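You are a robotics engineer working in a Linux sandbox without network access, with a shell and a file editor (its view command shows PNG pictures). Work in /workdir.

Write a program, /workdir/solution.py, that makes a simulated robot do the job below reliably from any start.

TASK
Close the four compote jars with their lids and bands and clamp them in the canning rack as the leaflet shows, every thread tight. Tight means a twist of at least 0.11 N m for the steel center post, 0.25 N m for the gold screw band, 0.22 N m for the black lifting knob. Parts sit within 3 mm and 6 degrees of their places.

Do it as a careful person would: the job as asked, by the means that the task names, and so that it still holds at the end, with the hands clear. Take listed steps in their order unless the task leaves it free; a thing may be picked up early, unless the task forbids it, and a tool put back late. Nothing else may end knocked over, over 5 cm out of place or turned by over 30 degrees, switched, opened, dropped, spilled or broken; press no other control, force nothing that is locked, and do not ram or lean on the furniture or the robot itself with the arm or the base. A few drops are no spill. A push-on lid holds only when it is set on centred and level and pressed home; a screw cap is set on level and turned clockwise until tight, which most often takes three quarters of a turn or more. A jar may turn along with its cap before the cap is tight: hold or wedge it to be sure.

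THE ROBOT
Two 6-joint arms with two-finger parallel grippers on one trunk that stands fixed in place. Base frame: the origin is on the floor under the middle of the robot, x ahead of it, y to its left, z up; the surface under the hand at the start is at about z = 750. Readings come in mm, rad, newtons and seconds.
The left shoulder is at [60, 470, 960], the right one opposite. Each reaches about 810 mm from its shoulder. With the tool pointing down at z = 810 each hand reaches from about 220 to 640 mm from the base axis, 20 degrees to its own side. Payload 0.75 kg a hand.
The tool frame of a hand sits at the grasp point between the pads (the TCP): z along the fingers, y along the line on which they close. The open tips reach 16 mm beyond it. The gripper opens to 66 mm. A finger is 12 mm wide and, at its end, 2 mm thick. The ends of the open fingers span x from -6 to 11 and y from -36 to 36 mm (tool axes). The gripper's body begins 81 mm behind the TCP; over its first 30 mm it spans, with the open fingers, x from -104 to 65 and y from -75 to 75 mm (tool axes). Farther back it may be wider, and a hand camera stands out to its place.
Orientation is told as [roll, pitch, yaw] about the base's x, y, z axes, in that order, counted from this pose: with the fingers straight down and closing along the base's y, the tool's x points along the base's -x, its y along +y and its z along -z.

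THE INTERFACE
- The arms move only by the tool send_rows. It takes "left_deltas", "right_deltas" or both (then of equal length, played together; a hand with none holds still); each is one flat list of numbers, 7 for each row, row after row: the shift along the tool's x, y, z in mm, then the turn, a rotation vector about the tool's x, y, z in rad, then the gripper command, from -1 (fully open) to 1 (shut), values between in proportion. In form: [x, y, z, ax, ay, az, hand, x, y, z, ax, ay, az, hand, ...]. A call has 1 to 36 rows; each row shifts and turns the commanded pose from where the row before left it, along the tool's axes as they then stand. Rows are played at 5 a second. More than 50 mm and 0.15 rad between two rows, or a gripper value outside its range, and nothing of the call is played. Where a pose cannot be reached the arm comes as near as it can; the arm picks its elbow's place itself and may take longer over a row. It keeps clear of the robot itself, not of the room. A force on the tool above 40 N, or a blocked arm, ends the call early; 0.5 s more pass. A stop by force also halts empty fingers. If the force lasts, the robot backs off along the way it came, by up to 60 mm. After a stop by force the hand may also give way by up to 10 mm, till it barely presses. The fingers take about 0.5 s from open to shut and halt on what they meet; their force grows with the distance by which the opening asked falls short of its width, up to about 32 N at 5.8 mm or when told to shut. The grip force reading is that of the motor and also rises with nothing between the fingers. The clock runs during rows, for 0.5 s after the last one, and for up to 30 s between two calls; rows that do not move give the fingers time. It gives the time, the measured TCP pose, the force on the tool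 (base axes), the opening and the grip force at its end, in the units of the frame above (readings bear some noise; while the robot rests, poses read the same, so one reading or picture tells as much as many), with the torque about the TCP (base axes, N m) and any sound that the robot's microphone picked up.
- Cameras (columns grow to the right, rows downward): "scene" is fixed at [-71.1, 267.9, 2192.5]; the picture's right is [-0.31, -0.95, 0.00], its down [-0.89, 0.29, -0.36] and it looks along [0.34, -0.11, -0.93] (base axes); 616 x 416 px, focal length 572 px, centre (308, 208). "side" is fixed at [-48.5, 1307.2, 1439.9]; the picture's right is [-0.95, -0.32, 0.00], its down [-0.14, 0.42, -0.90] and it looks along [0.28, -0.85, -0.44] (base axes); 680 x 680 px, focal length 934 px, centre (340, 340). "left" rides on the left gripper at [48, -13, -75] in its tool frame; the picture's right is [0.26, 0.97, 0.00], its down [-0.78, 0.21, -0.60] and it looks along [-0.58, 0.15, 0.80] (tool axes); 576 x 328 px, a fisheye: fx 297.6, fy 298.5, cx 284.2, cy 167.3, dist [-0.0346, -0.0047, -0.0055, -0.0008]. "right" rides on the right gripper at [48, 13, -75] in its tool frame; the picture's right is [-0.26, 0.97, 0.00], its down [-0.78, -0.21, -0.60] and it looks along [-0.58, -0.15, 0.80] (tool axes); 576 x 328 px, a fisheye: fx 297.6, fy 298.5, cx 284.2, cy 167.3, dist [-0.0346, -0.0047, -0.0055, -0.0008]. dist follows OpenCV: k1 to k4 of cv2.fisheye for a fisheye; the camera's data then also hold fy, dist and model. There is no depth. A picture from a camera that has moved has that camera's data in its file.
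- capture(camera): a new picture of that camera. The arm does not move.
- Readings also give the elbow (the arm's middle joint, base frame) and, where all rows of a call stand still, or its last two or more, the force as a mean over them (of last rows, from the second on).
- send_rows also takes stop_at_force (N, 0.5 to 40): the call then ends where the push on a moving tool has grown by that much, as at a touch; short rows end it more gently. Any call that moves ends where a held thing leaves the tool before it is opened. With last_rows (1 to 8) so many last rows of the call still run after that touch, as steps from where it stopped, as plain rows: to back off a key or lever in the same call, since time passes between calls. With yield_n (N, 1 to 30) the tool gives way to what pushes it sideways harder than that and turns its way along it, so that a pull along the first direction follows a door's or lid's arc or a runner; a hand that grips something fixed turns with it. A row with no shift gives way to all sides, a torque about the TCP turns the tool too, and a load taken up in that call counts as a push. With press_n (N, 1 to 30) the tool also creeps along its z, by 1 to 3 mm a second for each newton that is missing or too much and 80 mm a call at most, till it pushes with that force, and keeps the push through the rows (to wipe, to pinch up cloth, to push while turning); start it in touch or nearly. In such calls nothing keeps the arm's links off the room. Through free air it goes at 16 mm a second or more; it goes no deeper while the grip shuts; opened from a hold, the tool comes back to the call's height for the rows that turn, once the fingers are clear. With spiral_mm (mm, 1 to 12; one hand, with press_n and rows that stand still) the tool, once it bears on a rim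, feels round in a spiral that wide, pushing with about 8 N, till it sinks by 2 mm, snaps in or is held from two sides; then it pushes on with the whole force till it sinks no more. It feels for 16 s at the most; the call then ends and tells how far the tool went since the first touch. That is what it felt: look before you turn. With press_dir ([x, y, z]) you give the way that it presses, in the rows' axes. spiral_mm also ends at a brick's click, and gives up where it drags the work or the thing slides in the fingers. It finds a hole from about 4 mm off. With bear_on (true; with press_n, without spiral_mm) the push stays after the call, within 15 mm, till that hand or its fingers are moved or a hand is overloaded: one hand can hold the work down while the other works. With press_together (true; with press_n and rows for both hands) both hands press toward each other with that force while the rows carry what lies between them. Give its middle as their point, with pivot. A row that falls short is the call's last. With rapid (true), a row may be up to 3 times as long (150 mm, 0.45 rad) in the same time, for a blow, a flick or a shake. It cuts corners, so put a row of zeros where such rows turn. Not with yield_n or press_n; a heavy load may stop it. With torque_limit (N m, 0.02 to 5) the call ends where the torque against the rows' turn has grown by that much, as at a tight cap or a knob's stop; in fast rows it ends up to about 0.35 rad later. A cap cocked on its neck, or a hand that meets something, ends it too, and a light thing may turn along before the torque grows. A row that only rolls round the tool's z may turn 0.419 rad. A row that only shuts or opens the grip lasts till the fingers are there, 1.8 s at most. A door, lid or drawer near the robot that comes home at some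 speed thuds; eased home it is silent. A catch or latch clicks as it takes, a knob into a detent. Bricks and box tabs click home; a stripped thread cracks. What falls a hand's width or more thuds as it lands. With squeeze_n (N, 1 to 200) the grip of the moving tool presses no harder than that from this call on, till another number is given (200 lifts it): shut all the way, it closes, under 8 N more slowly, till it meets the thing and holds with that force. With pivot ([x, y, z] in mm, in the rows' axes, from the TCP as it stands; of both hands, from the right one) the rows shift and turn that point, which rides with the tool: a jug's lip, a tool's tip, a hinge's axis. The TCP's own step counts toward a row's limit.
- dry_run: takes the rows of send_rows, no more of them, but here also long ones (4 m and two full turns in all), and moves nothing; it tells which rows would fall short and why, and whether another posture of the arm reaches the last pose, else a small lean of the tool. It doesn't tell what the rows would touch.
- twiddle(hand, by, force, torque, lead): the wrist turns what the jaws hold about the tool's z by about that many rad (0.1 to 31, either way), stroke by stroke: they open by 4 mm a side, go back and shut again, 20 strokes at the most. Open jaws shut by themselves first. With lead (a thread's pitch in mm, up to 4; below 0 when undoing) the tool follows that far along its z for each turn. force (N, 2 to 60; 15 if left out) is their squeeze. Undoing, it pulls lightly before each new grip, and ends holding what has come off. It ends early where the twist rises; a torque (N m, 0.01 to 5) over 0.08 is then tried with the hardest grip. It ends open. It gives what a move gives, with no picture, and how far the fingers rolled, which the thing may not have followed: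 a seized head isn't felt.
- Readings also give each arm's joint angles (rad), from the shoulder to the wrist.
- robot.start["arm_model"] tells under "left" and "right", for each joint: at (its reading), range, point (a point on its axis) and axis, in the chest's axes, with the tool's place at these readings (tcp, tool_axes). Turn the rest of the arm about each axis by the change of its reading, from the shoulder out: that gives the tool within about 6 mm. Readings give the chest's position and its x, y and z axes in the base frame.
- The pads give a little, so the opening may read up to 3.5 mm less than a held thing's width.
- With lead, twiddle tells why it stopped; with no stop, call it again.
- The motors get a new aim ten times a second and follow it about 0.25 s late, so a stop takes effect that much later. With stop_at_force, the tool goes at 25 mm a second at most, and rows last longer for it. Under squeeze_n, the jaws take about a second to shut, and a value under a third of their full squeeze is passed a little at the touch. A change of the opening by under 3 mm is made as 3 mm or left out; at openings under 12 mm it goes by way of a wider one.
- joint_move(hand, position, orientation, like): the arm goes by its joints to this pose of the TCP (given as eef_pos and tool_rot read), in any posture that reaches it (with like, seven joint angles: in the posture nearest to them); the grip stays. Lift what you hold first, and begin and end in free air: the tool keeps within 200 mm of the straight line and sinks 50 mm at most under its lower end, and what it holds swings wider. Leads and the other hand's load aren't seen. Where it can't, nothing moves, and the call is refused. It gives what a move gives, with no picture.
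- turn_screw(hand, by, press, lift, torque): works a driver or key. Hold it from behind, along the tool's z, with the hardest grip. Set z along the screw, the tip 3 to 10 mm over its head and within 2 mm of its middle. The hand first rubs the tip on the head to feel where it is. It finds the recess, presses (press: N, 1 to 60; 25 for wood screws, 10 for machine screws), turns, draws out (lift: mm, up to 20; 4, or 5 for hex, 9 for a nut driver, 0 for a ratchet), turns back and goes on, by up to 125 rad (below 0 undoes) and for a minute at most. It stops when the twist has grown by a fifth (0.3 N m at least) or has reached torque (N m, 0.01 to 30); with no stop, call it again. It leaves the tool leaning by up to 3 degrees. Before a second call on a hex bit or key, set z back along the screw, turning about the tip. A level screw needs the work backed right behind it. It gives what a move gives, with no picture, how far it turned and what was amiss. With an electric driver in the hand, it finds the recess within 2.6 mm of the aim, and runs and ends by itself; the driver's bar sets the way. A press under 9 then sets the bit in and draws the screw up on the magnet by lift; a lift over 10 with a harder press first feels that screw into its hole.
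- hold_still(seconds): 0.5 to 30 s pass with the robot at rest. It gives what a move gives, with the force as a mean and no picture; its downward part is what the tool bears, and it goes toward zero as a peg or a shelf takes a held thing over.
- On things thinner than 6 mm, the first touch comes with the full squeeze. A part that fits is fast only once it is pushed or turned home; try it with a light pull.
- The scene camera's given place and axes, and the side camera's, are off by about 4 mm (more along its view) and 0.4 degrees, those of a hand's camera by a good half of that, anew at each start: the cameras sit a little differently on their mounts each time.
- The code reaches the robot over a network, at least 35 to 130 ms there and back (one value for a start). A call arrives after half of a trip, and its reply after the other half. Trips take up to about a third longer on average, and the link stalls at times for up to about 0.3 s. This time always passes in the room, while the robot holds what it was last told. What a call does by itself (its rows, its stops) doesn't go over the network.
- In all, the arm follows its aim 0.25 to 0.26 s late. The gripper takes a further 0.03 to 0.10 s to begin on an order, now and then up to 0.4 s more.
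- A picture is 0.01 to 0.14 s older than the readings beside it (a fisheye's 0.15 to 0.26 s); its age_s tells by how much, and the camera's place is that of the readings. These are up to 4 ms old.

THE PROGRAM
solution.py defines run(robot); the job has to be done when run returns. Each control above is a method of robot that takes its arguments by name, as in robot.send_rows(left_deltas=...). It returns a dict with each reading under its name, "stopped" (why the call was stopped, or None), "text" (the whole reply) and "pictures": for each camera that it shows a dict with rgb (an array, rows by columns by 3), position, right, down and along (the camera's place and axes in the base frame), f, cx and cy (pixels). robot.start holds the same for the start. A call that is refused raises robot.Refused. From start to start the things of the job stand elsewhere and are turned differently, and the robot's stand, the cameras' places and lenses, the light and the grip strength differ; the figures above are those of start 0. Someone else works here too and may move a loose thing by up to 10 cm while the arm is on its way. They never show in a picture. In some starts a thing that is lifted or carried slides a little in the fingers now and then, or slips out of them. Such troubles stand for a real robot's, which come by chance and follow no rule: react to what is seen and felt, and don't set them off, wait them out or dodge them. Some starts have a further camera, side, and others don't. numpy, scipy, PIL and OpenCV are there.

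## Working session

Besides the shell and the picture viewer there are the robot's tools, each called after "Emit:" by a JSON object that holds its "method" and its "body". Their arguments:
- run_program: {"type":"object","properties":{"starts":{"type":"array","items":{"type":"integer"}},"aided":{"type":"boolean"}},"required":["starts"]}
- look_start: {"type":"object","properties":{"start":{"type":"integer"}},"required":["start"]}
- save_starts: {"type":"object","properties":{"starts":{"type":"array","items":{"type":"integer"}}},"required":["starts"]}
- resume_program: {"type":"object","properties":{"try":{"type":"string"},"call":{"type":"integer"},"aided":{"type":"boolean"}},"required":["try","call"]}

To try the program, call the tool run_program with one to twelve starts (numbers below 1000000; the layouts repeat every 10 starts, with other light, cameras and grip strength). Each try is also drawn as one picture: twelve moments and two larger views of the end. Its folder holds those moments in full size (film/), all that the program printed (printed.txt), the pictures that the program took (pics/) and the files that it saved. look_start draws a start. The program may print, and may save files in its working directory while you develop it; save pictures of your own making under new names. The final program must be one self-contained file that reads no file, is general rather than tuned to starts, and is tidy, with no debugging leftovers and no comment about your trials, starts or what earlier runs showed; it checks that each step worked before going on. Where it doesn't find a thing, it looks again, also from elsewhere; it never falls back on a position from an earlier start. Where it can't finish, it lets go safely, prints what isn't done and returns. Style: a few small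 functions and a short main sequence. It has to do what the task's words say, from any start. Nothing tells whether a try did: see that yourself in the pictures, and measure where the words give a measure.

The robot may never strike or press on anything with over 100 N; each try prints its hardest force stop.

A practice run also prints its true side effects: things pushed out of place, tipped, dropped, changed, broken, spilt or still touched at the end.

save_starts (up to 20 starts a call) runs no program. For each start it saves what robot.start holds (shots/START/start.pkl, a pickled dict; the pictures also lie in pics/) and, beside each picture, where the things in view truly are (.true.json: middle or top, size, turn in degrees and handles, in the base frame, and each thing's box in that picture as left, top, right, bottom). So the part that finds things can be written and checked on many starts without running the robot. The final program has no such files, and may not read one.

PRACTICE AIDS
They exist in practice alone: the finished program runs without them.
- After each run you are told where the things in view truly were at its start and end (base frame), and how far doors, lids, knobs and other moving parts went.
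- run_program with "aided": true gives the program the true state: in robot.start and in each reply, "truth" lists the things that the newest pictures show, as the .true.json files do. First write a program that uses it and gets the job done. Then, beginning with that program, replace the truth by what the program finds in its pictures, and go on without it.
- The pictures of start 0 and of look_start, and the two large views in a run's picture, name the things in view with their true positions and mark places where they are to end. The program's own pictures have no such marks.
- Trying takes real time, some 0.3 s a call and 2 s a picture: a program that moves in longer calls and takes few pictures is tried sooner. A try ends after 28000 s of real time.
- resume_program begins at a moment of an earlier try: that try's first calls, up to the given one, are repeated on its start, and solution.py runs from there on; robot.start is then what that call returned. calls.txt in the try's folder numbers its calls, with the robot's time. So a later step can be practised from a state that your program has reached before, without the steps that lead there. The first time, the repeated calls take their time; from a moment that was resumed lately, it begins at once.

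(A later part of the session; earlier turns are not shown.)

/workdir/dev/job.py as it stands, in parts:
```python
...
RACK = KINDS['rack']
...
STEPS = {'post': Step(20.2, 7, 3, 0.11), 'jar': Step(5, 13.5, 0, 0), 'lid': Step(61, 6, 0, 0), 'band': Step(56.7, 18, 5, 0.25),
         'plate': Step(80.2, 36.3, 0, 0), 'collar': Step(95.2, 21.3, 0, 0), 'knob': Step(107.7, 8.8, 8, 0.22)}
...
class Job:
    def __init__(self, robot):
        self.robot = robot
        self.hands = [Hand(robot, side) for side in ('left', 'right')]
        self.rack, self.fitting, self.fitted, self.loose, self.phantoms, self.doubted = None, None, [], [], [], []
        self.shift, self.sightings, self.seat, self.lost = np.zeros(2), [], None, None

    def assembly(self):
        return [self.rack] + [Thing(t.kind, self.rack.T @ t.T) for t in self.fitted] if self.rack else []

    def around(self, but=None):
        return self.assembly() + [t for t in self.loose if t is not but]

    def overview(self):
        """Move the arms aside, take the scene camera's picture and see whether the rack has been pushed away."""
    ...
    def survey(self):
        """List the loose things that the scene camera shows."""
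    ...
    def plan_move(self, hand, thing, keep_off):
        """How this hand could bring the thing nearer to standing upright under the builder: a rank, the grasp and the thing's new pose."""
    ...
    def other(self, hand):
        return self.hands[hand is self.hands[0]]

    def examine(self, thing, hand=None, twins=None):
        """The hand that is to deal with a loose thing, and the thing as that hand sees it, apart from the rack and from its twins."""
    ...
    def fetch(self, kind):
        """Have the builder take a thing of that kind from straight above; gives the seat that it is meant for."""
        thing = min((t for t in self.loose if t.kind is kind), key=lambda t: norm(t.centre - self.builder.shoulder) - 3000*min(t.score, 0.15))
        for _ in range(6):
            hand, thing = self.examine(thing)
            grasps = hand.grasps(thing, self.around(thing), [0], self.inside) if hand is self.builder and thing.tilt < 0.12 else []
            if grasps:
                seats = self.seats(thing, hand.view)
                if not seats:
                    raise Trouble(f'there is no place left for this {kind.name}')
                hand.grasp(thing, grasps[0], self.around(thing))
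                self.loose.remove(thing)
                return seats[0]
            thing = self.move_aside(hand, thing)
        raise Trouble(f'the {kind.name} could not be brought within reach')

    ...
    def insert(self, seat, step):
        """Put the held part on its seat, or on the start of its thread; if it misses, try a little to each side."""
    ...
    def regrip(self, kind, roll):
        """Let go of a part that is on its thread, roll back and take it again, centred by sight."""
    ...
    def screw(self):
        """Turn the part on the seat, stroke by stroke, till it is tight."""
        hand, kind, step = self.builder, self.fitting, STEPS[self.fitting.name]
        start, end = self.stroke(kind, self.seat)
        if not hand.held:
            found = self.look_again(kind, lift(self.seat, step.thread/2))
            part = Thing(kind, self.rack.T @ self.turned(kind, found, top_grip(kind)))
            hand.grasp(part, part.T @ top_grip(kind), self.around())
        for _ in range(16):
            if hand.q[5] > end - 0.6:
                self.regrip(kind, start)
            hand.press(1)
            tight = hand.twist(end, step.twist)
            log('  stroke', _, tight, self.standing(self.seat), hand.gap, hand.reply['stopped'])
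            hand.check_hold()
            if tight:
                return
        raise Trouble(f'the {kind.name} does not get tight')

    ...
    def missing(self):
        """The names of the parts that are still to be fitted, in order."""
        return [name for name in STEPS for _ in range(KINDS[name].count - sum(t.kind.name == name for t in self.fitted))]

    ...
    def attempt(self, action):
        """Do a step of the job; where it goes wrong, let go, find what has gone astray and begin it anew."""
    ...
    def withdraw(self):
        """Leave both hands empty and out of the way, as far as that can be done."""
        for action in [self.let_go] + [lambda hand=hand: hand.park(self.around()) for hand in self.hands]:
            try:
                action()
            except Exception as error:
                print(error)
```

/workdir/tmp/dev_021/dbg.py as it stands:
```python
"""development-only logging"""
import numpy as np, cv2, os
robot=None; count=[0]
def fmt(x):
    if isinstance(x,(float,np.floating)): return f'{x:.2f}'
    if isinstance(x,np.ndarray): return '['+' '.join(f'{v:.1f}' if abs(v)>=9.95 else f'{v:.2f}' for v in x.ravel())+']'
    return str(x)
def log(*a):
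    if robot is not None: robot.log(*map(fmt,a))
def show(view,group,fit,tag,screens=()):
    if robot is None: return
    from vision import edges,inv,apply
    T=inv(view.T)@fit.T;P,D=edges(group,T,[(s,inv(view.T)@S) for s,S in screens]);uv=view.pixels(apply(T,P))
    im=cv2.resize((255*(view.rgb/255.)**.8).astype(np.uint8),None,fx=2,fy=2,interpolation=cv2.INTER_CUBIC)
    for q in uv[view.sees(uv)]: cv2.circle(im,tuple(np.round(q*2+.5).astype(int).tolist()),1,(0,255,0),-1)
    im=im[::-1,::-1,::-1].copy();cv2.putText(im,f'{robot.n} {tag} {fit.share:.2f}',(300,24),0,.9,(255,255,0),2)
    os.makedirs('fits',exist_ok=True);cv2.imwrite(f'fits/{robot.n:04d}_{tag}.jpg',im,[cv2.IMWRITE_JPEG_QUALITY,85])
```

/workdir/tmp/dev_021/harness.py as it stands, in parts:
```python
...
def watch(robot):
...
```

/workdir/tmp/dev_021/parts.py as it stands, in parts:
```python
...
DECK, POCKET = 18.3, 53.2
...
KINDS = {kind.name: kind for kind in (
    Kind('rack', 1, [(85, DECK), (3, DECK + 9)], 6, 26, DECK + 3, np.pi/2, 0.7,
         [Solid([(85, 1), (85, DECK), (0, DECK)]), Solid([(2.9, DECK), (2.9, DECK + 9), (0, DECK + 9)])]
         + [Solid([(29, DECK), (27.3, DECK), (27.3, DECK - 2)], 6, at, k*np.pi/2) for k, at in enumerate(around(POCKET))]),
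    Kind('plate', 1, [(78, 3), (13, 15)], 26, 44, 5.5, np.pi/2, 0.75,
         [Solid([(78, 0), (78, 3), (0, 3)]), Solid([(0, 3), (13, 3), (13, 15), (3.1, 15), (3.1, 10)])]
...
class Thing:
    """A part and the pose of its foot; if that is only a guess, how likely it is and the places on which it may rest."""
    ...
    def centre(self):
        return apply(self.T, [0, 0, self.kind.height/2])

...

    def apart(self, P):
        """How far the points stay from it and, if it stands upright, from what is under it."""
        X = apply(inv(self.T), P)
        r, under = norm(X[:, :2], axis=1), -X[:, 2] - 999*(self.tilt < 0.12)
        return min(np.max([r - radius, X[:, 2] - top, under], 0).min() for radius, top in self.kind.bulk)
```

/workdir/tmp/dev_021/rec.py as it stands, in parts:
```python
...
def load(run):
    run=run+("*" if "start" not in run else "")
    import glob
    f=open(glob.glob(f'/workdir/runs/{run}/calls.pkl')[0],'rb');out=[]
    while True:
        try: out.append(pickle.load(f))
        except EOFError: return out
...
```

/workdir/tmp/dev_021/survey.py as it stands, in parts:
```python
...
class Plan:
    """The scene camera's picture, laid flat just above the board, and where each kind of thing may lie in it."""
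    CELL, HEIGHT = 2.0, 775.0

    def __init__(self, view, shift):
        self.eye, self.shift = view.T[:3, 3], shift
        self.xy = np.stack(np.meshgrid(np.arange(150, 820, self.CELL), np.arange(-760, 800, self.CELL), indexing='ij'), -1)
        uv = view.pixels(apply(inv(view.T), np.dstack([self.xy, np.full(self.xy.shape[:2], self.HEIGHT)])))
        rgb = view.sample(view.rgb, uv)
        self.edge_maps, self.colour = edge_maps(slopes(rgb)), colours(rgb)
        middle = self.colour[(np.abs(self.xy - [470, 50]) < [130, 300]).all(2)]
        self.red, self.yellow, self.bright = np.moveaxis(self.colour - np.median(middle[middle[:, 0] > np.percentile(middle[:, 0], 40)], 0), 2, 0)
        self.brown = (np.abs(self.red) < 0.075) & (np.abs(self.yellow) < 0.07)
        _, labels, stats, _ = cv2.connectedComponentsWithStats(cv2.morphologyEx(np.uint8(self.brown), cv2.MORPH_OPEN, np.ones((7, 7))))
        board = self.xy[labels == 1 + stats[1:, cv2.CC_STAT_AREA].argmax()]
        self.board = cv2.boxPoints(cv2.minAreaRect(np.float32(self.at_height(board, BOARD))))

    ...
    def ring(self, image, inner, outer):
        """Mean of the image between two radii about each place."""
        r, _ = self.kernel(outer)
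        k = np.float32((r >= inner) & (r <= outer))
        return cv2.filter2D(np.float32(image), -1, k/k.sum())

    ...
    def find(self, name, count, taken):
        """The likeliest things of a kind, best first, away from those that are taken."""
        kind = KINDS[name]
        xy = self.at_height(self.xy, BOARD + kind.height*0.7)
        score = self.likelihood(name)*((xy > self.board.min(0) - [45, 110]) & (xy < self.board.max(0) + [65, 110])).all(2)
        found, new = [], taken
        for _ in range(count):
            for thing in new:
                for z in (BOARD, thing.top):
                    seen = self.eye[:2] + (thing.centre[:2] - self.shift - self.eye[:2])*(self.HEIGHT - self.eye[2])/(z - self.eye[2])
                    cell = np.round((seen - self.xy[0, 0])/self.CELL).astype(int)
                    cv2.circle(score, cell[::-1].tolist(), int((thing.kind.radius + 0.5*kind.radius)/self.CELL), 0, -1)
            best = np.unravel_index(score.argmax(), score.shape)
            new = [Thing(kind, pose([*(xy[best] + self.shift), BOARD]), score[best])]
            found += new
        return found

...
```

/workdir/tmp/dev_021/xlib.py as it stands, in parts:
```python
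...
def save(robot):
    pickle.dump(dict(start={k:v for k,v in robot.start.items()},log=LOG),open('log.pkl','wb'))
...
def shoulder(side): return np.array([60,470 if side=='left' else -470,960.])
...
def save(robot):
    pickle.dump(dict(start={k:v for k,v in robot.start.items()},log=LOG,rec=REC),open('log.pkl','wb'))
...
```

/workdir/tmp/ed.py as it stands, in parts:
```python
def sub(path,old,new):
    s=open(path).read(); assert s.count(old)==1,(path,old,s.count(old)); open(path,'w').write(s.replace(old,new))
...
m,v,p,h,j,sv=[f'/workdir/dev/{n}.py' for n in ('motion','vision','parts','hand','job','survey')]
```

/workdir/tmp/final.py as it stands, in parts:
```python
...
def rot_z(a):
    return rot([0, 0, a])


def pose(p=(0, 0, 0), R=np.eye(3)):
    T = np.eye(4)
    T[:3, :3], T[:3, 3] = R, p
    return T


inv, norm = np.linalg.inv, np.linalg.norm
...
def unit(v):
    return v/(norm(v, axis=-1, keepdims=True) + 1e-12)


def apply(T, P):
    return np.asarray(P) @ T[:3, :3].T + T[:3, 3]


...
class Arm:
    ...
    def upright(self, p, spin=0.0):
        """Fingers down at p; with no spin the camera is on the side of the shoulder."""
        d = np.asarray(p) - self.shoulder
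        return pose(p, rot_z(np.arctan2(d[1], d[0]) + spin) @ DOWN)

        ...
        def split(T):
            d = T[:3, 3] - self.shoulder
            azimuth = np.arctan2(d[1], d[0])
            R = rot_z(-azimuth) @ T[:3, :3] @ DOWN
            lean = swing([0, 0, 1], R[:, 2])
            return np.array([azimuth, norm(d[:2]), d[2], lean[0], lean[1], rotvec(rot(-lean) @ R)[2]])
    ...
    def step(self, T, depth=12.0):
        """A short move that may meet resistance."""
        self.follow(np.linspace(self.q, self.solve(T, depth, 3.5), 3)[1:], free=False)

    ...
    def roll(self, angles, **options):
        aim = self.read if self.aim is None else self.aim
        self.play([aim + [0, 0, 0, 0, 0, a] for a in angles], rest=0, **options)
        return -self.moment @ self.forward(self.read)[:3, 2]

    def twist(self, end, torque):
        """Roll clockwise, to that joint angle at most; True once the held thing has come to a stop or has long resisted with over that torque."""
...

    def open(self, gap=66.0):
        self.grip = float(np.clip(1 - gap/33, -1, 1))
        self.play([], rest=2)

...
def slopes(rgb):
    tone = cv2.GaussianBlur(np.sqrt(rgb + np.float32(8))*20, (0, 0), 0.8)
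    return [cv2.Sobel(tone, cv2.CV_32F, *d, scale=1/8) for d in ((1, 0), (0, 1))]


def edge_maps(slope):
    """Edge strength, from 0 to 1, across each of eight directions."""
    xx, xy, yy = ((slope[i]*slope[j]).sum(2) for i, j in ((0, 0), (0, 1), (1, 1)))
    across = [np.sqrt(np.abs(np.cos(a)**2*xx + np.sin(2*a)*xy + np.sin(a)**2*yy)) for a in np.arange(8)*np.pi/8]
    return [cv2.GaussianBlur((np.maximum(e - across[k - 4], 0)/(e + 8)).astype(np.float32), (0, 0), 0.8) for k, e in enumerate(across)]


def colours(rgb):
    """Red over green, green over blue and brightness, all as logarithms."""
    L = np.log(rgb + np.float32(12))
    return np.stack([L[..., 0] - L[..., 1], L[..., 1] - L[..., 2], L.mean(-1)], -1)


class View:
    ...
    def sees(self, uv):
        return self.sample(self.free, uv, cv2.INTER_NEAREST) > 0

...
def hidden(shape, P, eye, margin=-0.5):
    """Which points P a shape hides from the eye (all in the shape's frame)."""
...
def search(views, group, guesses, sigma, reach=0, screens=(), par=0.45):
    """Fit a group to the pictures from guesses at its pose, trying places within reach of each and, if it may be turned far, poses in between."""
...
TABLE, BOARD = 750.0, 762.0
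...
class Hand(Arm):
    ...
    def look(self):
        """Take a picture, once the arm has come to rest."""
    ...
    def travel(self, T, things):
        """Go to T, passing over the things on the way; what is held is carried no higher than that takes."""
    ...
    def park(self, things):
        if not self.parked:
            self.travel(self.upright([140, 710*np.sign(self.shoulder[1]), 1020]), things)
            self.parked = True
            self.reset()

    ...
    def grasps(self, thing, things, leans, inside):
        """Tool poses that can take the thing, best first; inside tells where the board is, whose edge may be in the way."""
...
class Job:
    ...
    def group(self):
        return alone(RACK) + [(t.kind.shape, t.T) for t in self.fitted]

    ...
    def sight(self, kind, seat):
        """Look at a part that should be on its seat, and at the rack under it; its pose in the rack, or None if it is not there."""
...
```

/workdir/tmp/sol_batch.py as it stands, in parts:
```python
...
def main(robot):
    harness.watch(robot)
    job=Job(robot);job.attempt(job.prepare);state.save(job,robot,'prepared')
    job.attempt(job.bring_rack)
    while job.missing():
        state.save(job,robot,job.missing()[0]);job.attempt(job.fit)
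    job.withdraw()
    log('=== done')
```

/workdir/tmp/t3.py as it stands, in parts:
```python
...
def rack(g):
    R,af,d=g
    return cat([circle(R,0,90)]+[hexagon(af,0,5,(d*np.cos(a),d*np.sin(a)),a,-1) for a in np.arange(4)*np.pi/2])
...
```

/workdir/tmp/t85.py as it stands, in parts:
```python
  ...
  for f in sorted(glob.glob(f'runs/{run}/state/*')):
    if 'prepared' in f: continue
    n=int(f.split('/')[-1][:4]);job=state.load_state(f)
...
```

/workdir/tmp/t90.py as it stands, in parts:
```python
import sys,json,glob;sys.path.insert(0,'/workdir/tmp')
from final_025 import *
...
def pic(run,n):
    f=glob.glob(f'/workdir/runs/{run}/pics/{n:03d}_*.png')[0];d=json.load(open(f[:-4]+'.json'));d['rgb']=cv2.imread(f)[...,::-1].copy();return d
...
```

```bash
cd /workdir; python3 - <<'E'
import glob,re
import numpy as np
ends=[];sight={}
for f in sorted(glob.glob('runs/020_start*/log.txt')+glob.glob('runs/017_start*/log.txt')):
    kind=None;rolls=[];last=None
    for l in open(f):
        if '=== fit' in l: kind=l.split()[3]
        m=re.search(r'roll (\S+) (\S+) p',l)
        if m: rolls.append((float(m.group(1)),float(m.group(2))))
        if ' stroke ' in l:
            t='True' in l
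            if not t and rolls and max(r[1] for r in rolls)>0.12: print(f[5:17],l.split()[0],kind,'not tight',' '.join('%.2f:%.2f'%r for r in rolls[-7:]))
            if t: ends.append((kind,f[5:17],len(rolls),rolls[-5:]))
            last=t;rolls=[]
        if 'sighted' in l and last and kind in('band','knob','post'):
            v=re.search(r'\[\s*(\S+)\s+(\S+)\s+(\S+)',l[l.index('sighted'):]);sight.setdefault(kind,[]).append(float(v.group(3)));last=None
for k in ('post','band','knob'):
    print(k,np.round(np.percentile(sight[k],[0,5,25,50,75,95,100]),2),len(sight[k]))
    for e in [e for e in ends if e[0]==k][-12:]: print('  ',e[1],e[2],' '.join('%.2f:%.2f'%r for r in e[3]))
E
```

```text
017_start49/ [1103] knob not tight 2.57:0.17 2.62:0.11 2.57:0.04
020_start107 [860] band not tight 1.68:0.16 1.73:0.20 1.75:0.39 1.80:0.36 1.83:0.53
post [-0.13 -0.09  0.01  0.23  0.42  2.72  2.96] 19
   017_start82/ 14 1.39:0.26 1.44:0.22 1.49:0.23 1.54:0.22 1.59:0.22
   017_start83/ 6 0.68:0.18 0.73:0.21 0.78:0.20 0.81:0.35 0.85:0.45
   020_start100 7 0.73:0.22 0.78:0.24 0.83:0.22 0.87:0.35 0.91:0.42
   020_start101 7 0.79:0.23 0.85:0.22 0.89:0.22 0.93:0.40 0.97:0.43
   020_start102 8 1.13:0.17 1.17:0.19 1.22:0.18 1.26:0.33 1.30:0.34
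   020_start103 7 0.72:0.17 0.77:0.21 0.82:0.21 0.85:0.30 0.89:0.47
   020_start104 15 1.30:0.29 1.35:0.26 1.40:0.28 1.47:0.13 1.49:0.38
   020_start105 7 0.77:0.18 0.82:0.21 0.87:0.22 0.90:0.36 0.95:0.34
   020_start106 6 0.66:0.22 0.71:0.21 0.76:0.23 0.80:0.30 0.83:0.46
   020_start107 5 0.34:-0.20 0.35:0.20 0.41:0.17 0.46:0.22 0.49:0.43
   020_start108 6 0.91:0.16 0.95:0.19 1.00:0.25 1.05:0.25 1.08:0.42
   020_start109 8 1.09:0.19 1.13:0.20 1.18:0.23 1.22:0.40 1.27:0.43
band [-0.15 -0.01  0.64  0.84  1.11  1.63  4.74] 73
   020_start107 5 0.24:-0.00 0.26:0.26 0.30:0.33 0.33:0.53 0.36:0.67
   020_start107 5 -1.30:-0.09 -1.27:0.12 -1.24:0.30 -1.21:0.52 -1.19:0.67
   020_start107 5 -0.21:-0.09 -0.19:0.21 -0.15:0.31 -0.13:0.54 -0.10:0.61
   020_start107 4 -1.41:-0.04 -1.38:0.11 -1.36:0.42 -1.34:0.64
   020_start108 4 -0.91:-0.07 -0.89:0.18 -0.85:0.38 -0.82:0.57
   020_start108 4 0.46:-0.01 0.48:0.23 0.52:0.35 0.53:0.65
   020_start108 3 0.45:0.16 0.49:0.23 0.50:0.56
   020_start108 9 0.84:0.18 0.89:0.18 0.92:0.36 0.95:0.50 0.99:0.64
   020_start109 5 0.32:-0.11 0.34:0.24 0.38:0.35 0.42:0.43 0.45:0.57
   020_start109 4 -1.13:-0.11 -1.11:0.20 -1.08:0.42 -1.05:0.61
   020_start109 4 1.28:-0.06 1.31:0.19 1.34:0.31 1.36:0.62
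   020_start109 6 -1.26:0.18 -1.22:0.27 -1.19:0.41 -1.15:0.54 -1.11:0.65
knob [-0.05  0.11  0.29  0.48  0.59  0.74  0.84] 17
   017_start80/ 10 -0.72:0.20 -0.67:0.24 -0.62:0.30 -0.58:0.41 -0.55:0.46
   017_start82/ 13 -0.84:0.35 -0.78:0.29 -0.72:0.22 -0.70:0.43 -0.66:0.55
   020_start100 5 -0.54:-0.22 -0.52:0.20 -0.47:0.21 -0.45:0.52 -0.40:0.56
   020_start101 11 -0.38:0.20 -0.34:0.24 -0.29:0.30 -0.25:0.42 -0.22:0.49
   020_start102 5 -1.09:-0.22 -1.08:0.36 -1.03:0.33 -0.99:0.43 -0.94:0.45
   020_start103 9 -0.85:0.29 -0.81:0.40 -0.76:0.38 -0.71:0.41 -0.66:0.40
   020_start104 13 -1.22:0.34 -1.17:0.42 -1.11:0.35 -1.07:0.41 -1.04:0.57
   020_start105 14 -0.66:0.30 -0.61:0.28 -0.57:0.28 -0.52:0.38 -0.49:0.56
   020_start106 17 -0.51:0.37 -0.46:0.36 -0.41:0.36 -0.36:0.45 -0.32:0.48
   020_start107 13 -0.71:0.18 -0.69:0.48 -0.61:0.18 -0.59:0.41 -0.55:0.53
   020_start108 14 -0.44:0.35 -0.39:0.29 -0.34:0.36 -0.31:0.47 -0.25:0.49
   020_start109 10 -1.11:0.33 -1.07:0.33 -1.02:0.33 -0.97:0.40 -0.93:0.45
```

Emit:
{"method": "save_starts", "body": {"starts": [121,220,221,222,223,224,225,226,227,228,229,230,231,232,233,234,235,236,237,238]}}

```text
shots/121: start.pkl, pics/000_scene.true.json, pics/000_right.true.json, pics/000_left.true.json, pics/000_side.true.json
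shots/220: start.pkl, pics/000_scene.true.json, pics/000_right.true.json, pics/000_left.true.json, pics/000_side.true.json
shots/221: start.pkl, pics/000_scene.true.json, pics/000_right.true.json, pics/000_left.true.json, pics/000_side.true.json
shots/222: start.pkl, pics/000_scene.true.json, pics/000_right.true.json, pics/000_left.true.json, pics/000_side.true.json
shots/223: start.pkl, pics/000_scene.true.json, pics/000_right.true.json, pics/000_left.true.json, pics/000_side.true.json
shots/224: start.pkl, pics/000_scene.true.json, pics/000_right.true.json, pics/000_left.true.json, pics/000_side.true.json
shots/225: start.pkl, pics/000_scene.true.json, pics/000_right.true.json, pics/000_left.true.json, pics/000_side.true.json
shots/226: start.pkl, pics/000_scene.true.json, pics/000_right.true.json, pics/000_left.true.json, pics/000_side.true.json
shots/227: start.pkl, pics/000_scene.true.json, pics/000_right.true.json, pics/000_left.true.json, pics/000_side.true.json
shots/228: start.pkl, pics/000_scene.true.json, pics/000_right.true.json, pics/000_left.true.json, pics/000_side.true.json
shots/229: start.pkl, pics/000_scene.true.json, pics/000_right.true.json, pics/000_left.true.json, pics/000_side.true.json
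shots/230: start.pkl, pics/000_scene.true.json, pics/000_right.true.json, pics/000_left.true.json, pics/000_side.true.json
shots/231: start.pkl, pics/000_scene.true.json, pics/000_right.true.json, pics/000_left.true.json, pics/000_side.true.json
shots/232: start.pkl, pics/000_scene.true.json, pics/000_right.true.json, pics/000_left.true.json, pics/000_side.true.json
shots/233: start.pkl, pics/000_scene.true.json, pics/000_right.true.json, pics/000_left.true.json, pics/000_side.true.json
shots/234: start.pkl, pics/000_scene.true.json, pics/000_right.true.json, pics/000_left.true.json, pics/000_side.true.json
shots/235: start.pkl, pics/000_scene.true.json, pics/000_right.true.json, pics/000_left.true.json, pics/000_side.true.json
shots/236: start.pkl, pics/000_scene.true.json, pics/000_right.true.json, pics/000_left.true.json, pics/000_side.true.json
shots/237: start.pkl, pics/000_scene.true.json, pics/000_right.true.json, pics/000_left.true.json, pics/000_side.true.json
shots/238: start.pkl, pics/000_scene.true.json, pics/000_right.true.json, pics/000_left.true.json, pics/000_side.true.json
```

Emit:
{"method": "save_starts", "body": {"starts": [239,240,241,242,243,244,245,246,247,248,249,250,251,252,253,254,255,256,257,258]}}

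```text
shots/239: start.pkl, pics/000_scene.true.json, pics/000_right.true.json, pics/000_left.true.json, pics/000_side.true.json
shots/240: start.pkl, pics/000_scene.true.json, pics/000_right.true.json, pics/000_left.true.json, pics/000_side.true.json
shots/241: start.pkl, pics/000_scene.true.json, pics/000_right.true.json, pics/000_left.true.json, pics/000_side.true.json
shots/242: start.pkl, pics/000_scene.true.json, pics/000_right.true.json, pics/000_left.true.json, pics/000_side.true.json
shots/243: start.pkl, pics/000_scene.true.json, pics/000_right.true.json, pics/000_left.true.json, pics/000_side.true.json
shots/244: start.pkl, pics/000_scene.true.json, pics/000_right.true.json, pics/000_left.true.json, pics/000_side.true.json
shots/245: start.pkl, pics/000_scene.true.json, pics/000_right.true.json, pics/000_left.true.json, pics/000_side.true.json
shots/246: start.pkl, pics/000_scene.true.json, pics/000_right.true.json, pics/000_left.true.json, pics/000_side.true.json
shots/247: start.pkl, pics/000_scene.true.json, pics/000_right.true.json, pics/000_left.true.json, pics/000_side.true.json
shots/248: start.pkl, pics/000_scene.true.json, pics/000_right.true.json, pics/000_left.true.json, pics/000_side.true.json
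shots/249: start.pkl, pics/000_scene.true.json, pics/000_right.true.json, pics/000_left.true.json, pics/000_side.true.json
shots/250: start.pkl, pics/000_scene.true.json, pics/000_right.true.json, pics/000_left.true.json, pics/000_side.true.json
shots/251: start.pkl, pics/000_scene.true.json, pics/000_right.true.json, pics/000_left.true.json, pics/000_side.true.json
shots/252: start.pkl, pics/000_scene.true.json, pics/000_right.true.json, pics/000_left.true.json, pics/000_side.true.json
shots/253: start.pkl, pics/000_scene.true.json, pics/000_right.true.json, pics/000_left.true.json, pics/000_side.true.json
shots/254: start.pkl, pics/000_scene.true.json, pics/000_right.true.json, pics/000_left.true.json, pics/000_side.true.json
shots/255: start.pkl, pics/000_scene.true.json, pics/000_right.true.json, pics/000_left.true.json, pics/000_side.true.json
shots/256: start.pkl, pics/000_scene.true.json, pics/000_right.true.json, pics/000_left.true.json, pics/000_side.true.json
shots/257: start.pkl, pics/000_scene.true.json, pics/000_right.true.json, pics/000_left.true.json, pics/000_side.true.json
shots/258: start.pkl, pics/000_scene.true.json, pics/000_right.true.json, pics/000_left.true.json, pics/000_side.true.json
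```

Emit:
{"method": "save_starts", "body": {"starts": [259,260,261,262,263,264,265,266,267,268,269,270,271,272,273,274,275,276,277,278]}}

```text
shots/259: start.pkl, pics/000_scene.true.json, pics/000_right.true.json, pics/000_left.true.json, pics/000_side.true.json
shots/260: start.pkl, pics/000_scene.true.json, pics/000_right.true.json, pics/000_left.true.json, pics/000_side.true.json
shots/261: start.pkl, pics/000_scene.true.json, pics/000_right.true.json, pics/000_left.true.json, pics/000_side.true.json
shots/262: start.pkl, pics/000_scene.true.json, pics/000_right.true.json, pics/000_left.true.json, pics/000_side.true.json
shots/263: start.pkl, pics/000_scene.true.json, pics/000_right.true.json, pics/000_left.true.json, pics/000_side.true.json
shots/264: start.pkl, pics/000_scene.true.json, pics/000_right.true.json, pics/000_left.true.json, pics/000_side.true.json
shots/265: start.pkl, pics/000_scene.true.json, pics/000_right.true.json, pics/000_left.true.json, pics/000_side.true.json
shots/266: start.pkl, pics/000_scene.true.json, pics/000_right.true.json, pics/000_left.true.json, pics/000_side.true.json
shots/267: start.pkl, pics/000_scene.true.json, pics/000_right.true.json, pics/000_left.true.json, pics/000_side.true.json
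shots/268: start.pkl, pics/000_scene.true.json, pics/000_right.true.json, pics/000_left.true.json, pics/000_side.true.json
shots/269: start.pkl, pics/000_scene.true.json, pics/000_right.true.json, pics/000_left.true.json, pics/000_side.true.json
shots/270: start.pkl, pics/000_scene.true.json, pics/000_right.true.json, pics/000_left.true.json, pics/000_side.true.json
shots/271: start.pkl, pics/000_scene.true.json, pics/000_right.true.json, pics/000_left.true.json, pics/000_side.true.json
shots/272: start.pkl, pics/000_scene.true.json, pics/000_right.true.json, pics/000_left.true.json, pics/000_side.true.json
shots/273: start.pkl, pics/000_scene.true.json, pics/000_right.true.json, pics/000_left.true.json, pics/000_side.true.json
shots/274: start.pkl, pics/000_scene.true.json, pics/000_right.true.json, pics/000_left.true.json, pics/000_side.true.json
shots/275: start.pkl, pics/000_scene.true.json, pics/000_right.true.json, pics/000_left.true.json, pics/000_side.true.json
shots/276: start.pkl, pics/000_scene.true.json, pics/000_right.true.json, pics/000_left.true.json, pics/000_side.true.json
shots/277: start.pkl, pics/000_scene.true.json, pics/000_right.true.json, pics/000_left.true.json, pics/000_side.true.json
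shots/278: start.pkl, pics/000_scene.true.json, pics/000_right.true.json, pics/000_left.true.json, pics/000_side.true.json
```

```bash
cd /workdir; python3 - <<'E'
import glob,json,re,numpy as np
for s in range(220,279):
    d=json.load(open(f'shots/{s}/pics/000_scene.json'));p=np.array(d['position']);print(s,'%.0f'%np.degrees(np.arctan2(p[2]-762,np.hypot(p[0]-450,p[1]))),end='; ')
E
cat tmp/ed.py; cat dev/harness.py; sed -n 1,70p dev/job.py
```

```text
220 71; 221 79; 222 73; 223 64; 224 76; 225 68; 226 79; 227 76; 228 62; 229 75; 230 70; 231 70; 232 77; 233 63; 234 70; 235 67; 236 80; 237 74; 238 77; 239 70; 240 71; 241 71; 242 79; 243 64; 244 81; 245 73; 246 73; 247 82; 248 69; 249 76; 250 67; 251 73; 252 74; 253 73; 254 79; 255 74; 256 76; 257 81; 258 81; 259 82; 260 75; 261 74; 262 77; 263 75; 264 82; 265 74; 266 79; 267 68; 268 64; 269 81; 270 64; 271 72; 272 76; 273 72; 274 76; 275 70; 276 77; 277 82; 278 73; def sub(path,old,new):
    s=open(path).read(); assert s.count(old)==1,(path,old,s.count(old)); open(path,'w').write(s.replace(old,new))
def between(path,a,b,new):
    s=open(path).read(); i=s.index(a); j=s.index(b,i) if b else len(s); open(path,'w').write(s[:i]+new+s[j:])
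m,v,p,h,j,sv=[f'/workdir/dev/{n}.py' for n in ('motion','vision','parts','hand','job','survey')]
"""dev only: drops parts on purpose to practise the recovery; logs the truth beside each find"""
import numpy as np, job as J, hand as H, dbg
from dbg import log
from views import kindof
def truths(reply,name): return [v for v in (reply.get('truth') or []) if kindof(v['name'])==name]
def watch(robot):
    f0=J.find; look0=H.Hand.look; last={}
    def look(self):
        r=self.robot; view=look0(self); last['o']=r.last; return view
    def find(view,thing,things,reach):
        t=f0(view,thing,things,reach); c=(t or thing).centre
        tr=sorted(truths(last['o'],thing.kind.name),key=lambda v:np.linalg.norm(np.array(v['centre'])-c))
        if tr: log('  FIND',thing.kind.name,None if t is None else f'{t.centre.round()} t{np.degrees(t.tilt):.0f}','TRUE',tr[0]['centre'],'t',tr[0]['tilt'],'' if t is not None and np.linalg.norm(np.array(tr[0]['centre'])-c)<13 and abs(np.degrees(t.tilt)-tr[0]['tilt'])<10 else 'WRONG')
        return t
    J.find=find;H.Hand.look=look
class Dropper:
    def __init__(s,robot,rng):
        s.rng=rng; s.armed=None; tr0=H.Hand.trace
        def trace(self,poses,**o):
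            if s.armed is None or not self.held or self.held.kind.name!=s.armed[0] or len(poses)<4: return tr0(self,poses,**o)
            k=max(int(round(s.armed[1]*len(poses))),3); s.armed=None
            tr0(self,poses[:k],rest=0); log('DROP',self.held.kind.name,k,len(poses),(self.tool@self.held.T)[:3,3])
            self.open(min(self.gap+12,66)); self.shut(); self.reply['text']+=' left the tool'; self.aim=None
            return False
        H.Hand.trace=trace
    def arm(s,name): s.armed=(name,min(s.rng.uniform(0.35,1.1),1))
def practise(robot,job,kinds,chance=1.0,seed=0):
    """drop each part of these kinds once; parts that are given up are skipped"""
    import state
    watch(robot);rng=np.random.default_rng(int(robot.start['pictures']['scene']['rgb'].sum())+seed if 'scene' in robot.start['pictures'] else seed);d=Dropper(robot,rng)
    skipped=[];m0=J.Job.missing;s0=J.Job.seats
    def missing(self):
        m=m0(self)
        for s in skipped:
            if s in m: m.remove(s)
        return m
    def seats(self,thing,view):
        need={'lid':'jar','band':'lid'}.get(thing.kind.name)
        return [s for s in s0(self,thing,view) if not need or any(t.kind.name==need for t in self.stack(s))]
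    J.Job.missing=missing;J.Job.seats=seats
    while job.missing():
        name=job.missing()[0];state.save(job,robot,name)
        if name in kinds and rng.random()<chance: d.arm(name)
        try: job.attempt(job.fit)
        except J.Trouble as t:
            log('GAVE UP',t);print('gave up',name);job.lost=job.seat=None
            skipped+={'post':['post','plate','collar','knob'],'jar':['jar','lid','band'],'lid':['lid','band'],'plate':['plate','collar','knob'],'collar':['collar','knob']}.get(name,[name])
        d.armed=None
from hand import *

RACK = KINDS['rack']
ATTEMPTS = 8
LEANS = np.radians(np.arange(-52.5, 53, 7.5))

# In the leaflet's order: height of each part's seat in the rack, how far above its seat the part
# meets the assembly, how far it is screwed down, and the twist that makes it tight.
Step = namedtuple('Step', 'seat entry thread twist')
STEPS = {'post': Step(20.2, 7, 3, 0.11), 'jar': Step(5, 13.5, 0, 0), 'lid': Step(61, 6, 0, 0), 'band': Step(56.7, 18, 5, 0.25),
         'plate': Step(80.2, 36.3, 0, 0), 'collar': Step(95.2, 21.3, 0, 0), 'knob': Step(107.7, 8.8, 8, 0.22)}

def top_grip(kind):
    """The tool's pose on an upright part, in the part's frame."""
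    return pose([0, 0, kind.tips + 16], rot_z(-np.pi/2) @ DOWN) @ pose([-0.5, 0, 0])

def sits(found, seat, thread=0):
    D = inv(seat) @ found
    return norm(D[:2, 3]) < 4 and -2.3 < D[2, 3] < 2.3 + thread and D[2, 2] > 0.997

def is_apple(view, jar):
    """Whether the compote is yellow rather than purple."""
    P = np.array([(*xy, z) for xy in around(12) + around(12, 0.8) + around(5) for z in (15, 25, 35, 45, 55)])
    uv = view.pixels(apply(inv(view.T) @ jar.T, P))
    yellow = np.average(colours(view.sample(view.rgb, uv))[:, 1], weights=view.sees(uv) + 1e-3)
    log('  yellow', yellow)
    return yellow > 0.15

class Job:
    def __init__(self, robot):
        self.robot = robot
        self.hands = [Hand(robot, side) for side in ('left', 'right')]
        self.rack, self.fitting, self.fitted, self.loose, self.phantoms, self.doubted = None, None, [], [], [], []
        self.shift, self.sightings, self.seat, self.lost = np.zeros(2), [], None, None

    def assembly(self):
        return [self.rack] + [Thing(t.kind, self.rack.T @ t.T) for t in self.fitted] if self.rack else []

    def around(self, but=None):
        return self.assembly() + [t for t in self.loose if t is not but]

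    def overview(self):
        """Move the arms aside, take the scene camera's picture and see whether the rack has been pushed away."""
        for hand in self.hands:
            hand.park(self.around())
        view = View(self.robot.capture(camera='scene')['pictures']['scene'])
        if self.rack:
            was = pose([*-self.shift, 0]) @ self.rack.T
            fit = search([view], self.group(), [was @ pose(R=rot_z(a)) for a in np.arange(-0.6, 0.7, 0.15)], [5, 5, 1, 0.004, 0.004, 0.1], 140)
            log('  rack from above', offset(inv(was) @ fit.T)*[1, 1, 1, 57, 57, 57], fit.share)
            if fit.share > 0.35 and norm(offset(inv(was) @ fit.T)*[1, 1, 0, 0, 0, 50]) > 8:
                self.rack.T = level(pose([*self.shift, 0]) @ fit.T, BOARD)
        return Plan(view, self.shift)

    def survey(self):
        """List the loose things that the scene camera shows."""
        plan = self.plan = self.overview()
        self.board, self.loose = plan.board + self.shift, []
        self.rack = self.rack or plan.find('rack', 1, [])[0]
        for name, kind in KINDS.items():
            if kind is not RACK:
                count = kind.count - sum(t.kind is kind for t in self.fitted)
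                self.loose += plan.find(name, count, self.around() + [t for t in self.phantoms if t.kind is kind])
        log('survey', *[f'{t.kind.name}({t.centre[0]:.0f},{t.centre[1]:.0f}){t.score:.2f}' for t in self.loose])

    def study_rack(self, hand):
        """Look at the rack from several postures; gives what the joints read and where the rack appeared at each."""
        seen, rack = [], self.rack
        out = (rack.centre - hand.shoulder)*[1, 1, 0]
        for back, z, spin in ((20, 900, 1.2), (70, 900, 0), (20, 930, -1.2), (-10, 900, -2.4)):
```

```bash
cd /workdir; cp -r dev tmp/dev_025; cat > tmp/e90.py <<'E'
import sys;sys.path.insert(0,'/workdir/tmp')
from ed import *
sub(m,'''    def open(self, gap=66.0):''','''    def resists(self, torque):
        """Whether a gentle try at rolling on meets over that torque."""
        return any(self.roll([0.03]) > torque + 0.05 for _ in range(10))

    def open(self, gap=66.0):''')
sub(j,'''            tight = hand.twist(end, step.twist)
''','''            tight = hand.twist(end, step.twist)
            if tight and kind.count > 1:  # a finger may have met a neighbouring part, so the band is tried with a new grip
                self.regrip(kind, start)
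                tight = hand.resists(step.twist)
''')
sub(sv,'''    """The scene camera's picture, laid flat just above the board, and where each kind of thing may lie in it."""''',
 '''    """A picture laid flat just above the board, and where each kind of thing may lie in it; area spans some of the board."""''')
sub(sv,'def __init__(self, view, shift):','def __init__(self, view, shift, area=((340, -250), (600, 350))):')
sub(sv,'''        self.edge_maps, self.colour = edge_maps(slopes(rgb)), colours(rgb)
        middle = self.colour[(np.abs(self.xy - [470, 50]) < [130, 300]).all(2)]
''','''        self.edge_maps, self.colour, self.shown = edge_maps(slopes(rgb)), colours(rgb), view.sees(uv)
        middle = self.colour[self.shown & ((self.xy > np.min(area, 0)) & (self.xy < np.max(area, 0))).all(2)]
''')
sub(sv,'''        found, new = [], taken
''','''        score *= self.ring(self.shown, 0, kind.radius)**4
        found, new = [], taken
''')
sub(p,'''    def apart(self, P):''','''    def hides(self, P, eye):
        return hidden(self.kind.shape, apply(inv(self.T), P), apply(inv(self.T), eye))

    def apart(self, P):''')
sub(j,'''        """List the loose things that the scene camera shows."""
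        plan = self.plan = self.overview()
        self.board, self.loose = plan.board + self.shift, []
''','''        """List the loose things that the scene camera shows, and keep those that the assembly has come to hide from it."""
        plan = self.plan = self.overview()
        covered = lambda thing: np.any([t.hides(thing.points, plan.eye) for t in self.assembly()], 0).mean() > 0.1
        self.board, self.loose = plan.board + self.shift, [t for t in self.loose if t.score > 0.15 and t not in self.phantoms and covered(t)]
''')
sub(j,"count = kind.count - sum(t.kind is kind for t in self.fitted)","count = kind.count - sum(t.kind is kind for t in self.fitted + self.loose)")
sub(j,'''    def study_rack(self, hand):''','''    def scout(self, kind):
        """The likeliest loose thing of a kind that the hand cameras see as they pass along the board."""
        low, high, found = self.board.min(0), self.board.max(0), []
        taken = [t for t in self.around() if t.score > 0.15 and (t.kind is not kind or t not in self.loose)] + self.phantoms
        for hand in self.hands:
            self.other(hand).park(self.around())
            hand.grip = -1.0
            for y in np.linspace(low[1] + 30, high[1] - 30, 8):
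                out = np.r_[(low[0] + high[0])/2, y] - hand.shoulder[:2]
                if norm(out) < 720:
                    hand.travel(hand.upright([*(hand.shoulder[:2] + out - 110*unit(out)), 990]), self.around())
                    found += Plan(hand.look(), np.zeros(2), self.board).find(kind.name, 1, taken)
        log('scout', kind.name, *[f'({t.centre[0]:.0f},{t.centre[1]:.0f}){t.score:.2f}' for t in found])
        return max(found, key=lambda t: t.score)

    def study_rack(self, hand):''')
sub(j,'''        for _ in range(6):
            hand, thing = self.examine(thing)
''','''        if sum(t.kind is kind for t in self.phantoms) > 1:
            thing = self.scout(kind)
        for _ in range(6):
            hand, thing = self.examine(thing)
''')
E
python3 tmp/e90.py; head -5 dev/parts.py dev/survey.py; grep -n "self.rack = None" -A8 dev/job.py
cat > tmp/t91.py <<'E'
import sys,pickle;sys.path.insert(0,'/workdir/dev');sys.path.insert(0,'/workdir/tmp')
from job import *
import dbg
from t90 import pic
class R:
    start=pickle.load(open('/workdir/shots/121/start.pkl','rb'));Refused=KeyError;n=0
    def capture(s,camera): return {'pictures':{camera:pic('025_start121',s.k)}}
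    def log(s,*a): print(*a)
r=dbg.robot=R();job=Job(r)
for h in job.hands: h.parked=True
job.builder=job.hands[0];job.pin=np.array([328,70.])
r.k=7;job.survey();job.shift=np.array([470,130])-job.rack.centre[:2];print(job.shift)
job.rack=Thing(RACK,pose([461,133,762],rot_z(0.02)));P=around(POCKET)
T=lambda n,xy:Thing(KINDS[n],pose([*xy,STEPS[n].seat]))
job.fitted=[T('post',(0,0))]+[T(n,xy) for n in ('jar','lid') for xy in P]
for k,new in ((605,[]),(739,[T('band',P[1])]),(854,[T('band',P[3])]),(956,[T('band',P[0])]),(1077,[T('band',P[2])]),(1110,[T('plate',(0,0))])):
    job.fitted+=new;r.k=k;job.survey()
c=Thing(KINDS['collar'],pose([525,12,762]));job.loose=[c,Thing(KINDS['knob'],pose([427,-6,762]))]
for h in job.hands:
    rank,Tt,W=job.plan_move(h,c,());print(h.side,rank,None if W is None else (Tt[:3,2],W[:3,3]))
c=job.loose.pop();job.loose=[c]
for h in job.hands:
    print(len(h.grasps(c,job.around(c),[0],job.inside)));rank,Tt,W=job.plan_move(h,c,());print(h.side,rank,None if W is None else (Tt[:3,2],W[:3,3]))
E
OMP_NUM_THREADS=1 python3 tmp/t91.py
```

```text
==> dev/parts.py <==
from vision import *

def finger_edges(gap):
    ends = [((-1.43, 0, 16.2), (-19.04, 4.63, -35), 22), ((0.5, 0.04, 16.2), (6.2, 0.04, 16.2), 6),
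            ((8.34, 1.69, 16.2), (14.07, 11.27, -10), 16)]

==> dev/survey.py <==
from parts import *

class Plan:
    """A picture laid flat just above the board, and where each kind of thing may lie in it; area spans some of the board."""
    CELL, HEIGHT = 2.0, 775.0
298:        self.rack = None
299-        self.survey()
300-        self.builder, rough = min(self.hands, key=lambda hand: norm(self.rack.centre - hand.shoulder)), self.rack
301-        self.calibrate(self.hands)
302-        self.shift = self.rack.centre[:2] - rough.centre[:2]
303-        self.survey()
304-        self.pin = next(t for t in self.loose if t.kind.name == 'post').centre[:2]
305-
306-    def stretch(self, xy):
survey plate(527,480)0.60 band(430,-164)0.55 band(432,-80)0.51 band(374,-256)0.48 band(294,503)0.20 lid(308,-140)0.67 lid(513,-252)0.66 lid(553,-170)0.65 lid(268,132)0.30 collar(535,28)0.49 knob(437,9)0.48 jar(301,479)0.49 jar(292,351)0.47 jar(305,277)0.43 jar(549,283)0.40 post(337,107)0.40
[ -6.52 -18.03]
  rack from above [3.17 -3.09 -0.78 0.06 -0.08 -0.06] 0.46
survey collar(535,28)0.49 knob(437,9)0.48 plate(520,462)0.60 band(423,-182)0.54 band(425,-98)0.51 band(367,-274)0.48 band(278,-270)0.20
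  rack from above [2.78 -3.77 -0.33 0.03 -0.04 -0.43] 0.38
survey collar(535,28)0.49 knob(437,9)0.48 plate(520,462)0.60 band(423,-182)0.53 band(367,-274)0.48 band(282,-268)0.20
  rack from above [2.77 -3.18 -0.62 0.03 -0.18 -0.22] 0.42
survey collar(535,28)0.49 knob(437,9)0.48 plate(520,462)0.60 band(367,-274)0.48 band(280,-270)0.20
  rack from above [2.45 -2.29 -0.79 0.01 -0.04 0.13] 0.44
survey collar(535,28)0.49 knob(437,9)0.48 plate(520,462)0.61 band(367,-274)0.48
  rack from above [2.33 -1.89 -1.18 0.08 -0.06 -0.26] 0.56
survey collar(535,28)0.49 knob(437,9)0.48 plate(520,462)0.61
  rack from above [2.19 0.88 -0.49 0.03 -0.04 0.03] 0.47
survey collar(535,28)0.49 knob(437,9)0.48
left inf None
right 0 (array([ 0.35,  0.35, -0.87]), array([356.58,  -1.  , 762.  ]))
0
left 0 (array([ 0.13,  0.  , -0.99]), array([386.58,  17.  , 762.  ]))
7
right 0 (array([ 0.09,  0.09, -0.99]), array([362.58,   5.  , 762.  ]))
```

```bash
cd /workdir; cat > solution.py <<'E'
import sys; sys.path.insert(0,'/workdir/dev')
from job import *; from rec import *; import dbg, traceback, state, harness, builtins
def run(robot):
    robot=dbg.robot=Rec(robot)
    import job as J; J.print=lambda *a: log('  print',*a)
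    try: main(robot)
    except Exception: log(traceback.format_exc()); print(traceback.format_exc()[-200:])
def main(robot):
    harness.watch(robot)
    job=Job(robot);job.attempt(job.prepare);state.save(job,robot,'prepared')
    log('=== scout test');job.scout(KINDS['collar']);log('=== scouted')
    job.attempt(job.bring_rack)
    s0=Job.survey
    def survey(self):
        s0(self)
        if self.missing()==['knob']:
            for t in self.loose:
                if t.kind.name=='knob':
                    far=max(([400,y] for y in (-250,350)),key=lambda p:norm(t.centre[:2]-p))
                    self.loose[self.loose.index(t)]=Thing(t.kind,pose([*far,BOARD]),0.05)
    Job.survey=survey
    while job.missing():
        state.save(job,robot,job.missing()[0]);job.attempt(job.fit)
    job.withdraw()
    log('=== done')
E
```

```text
(no output)
```

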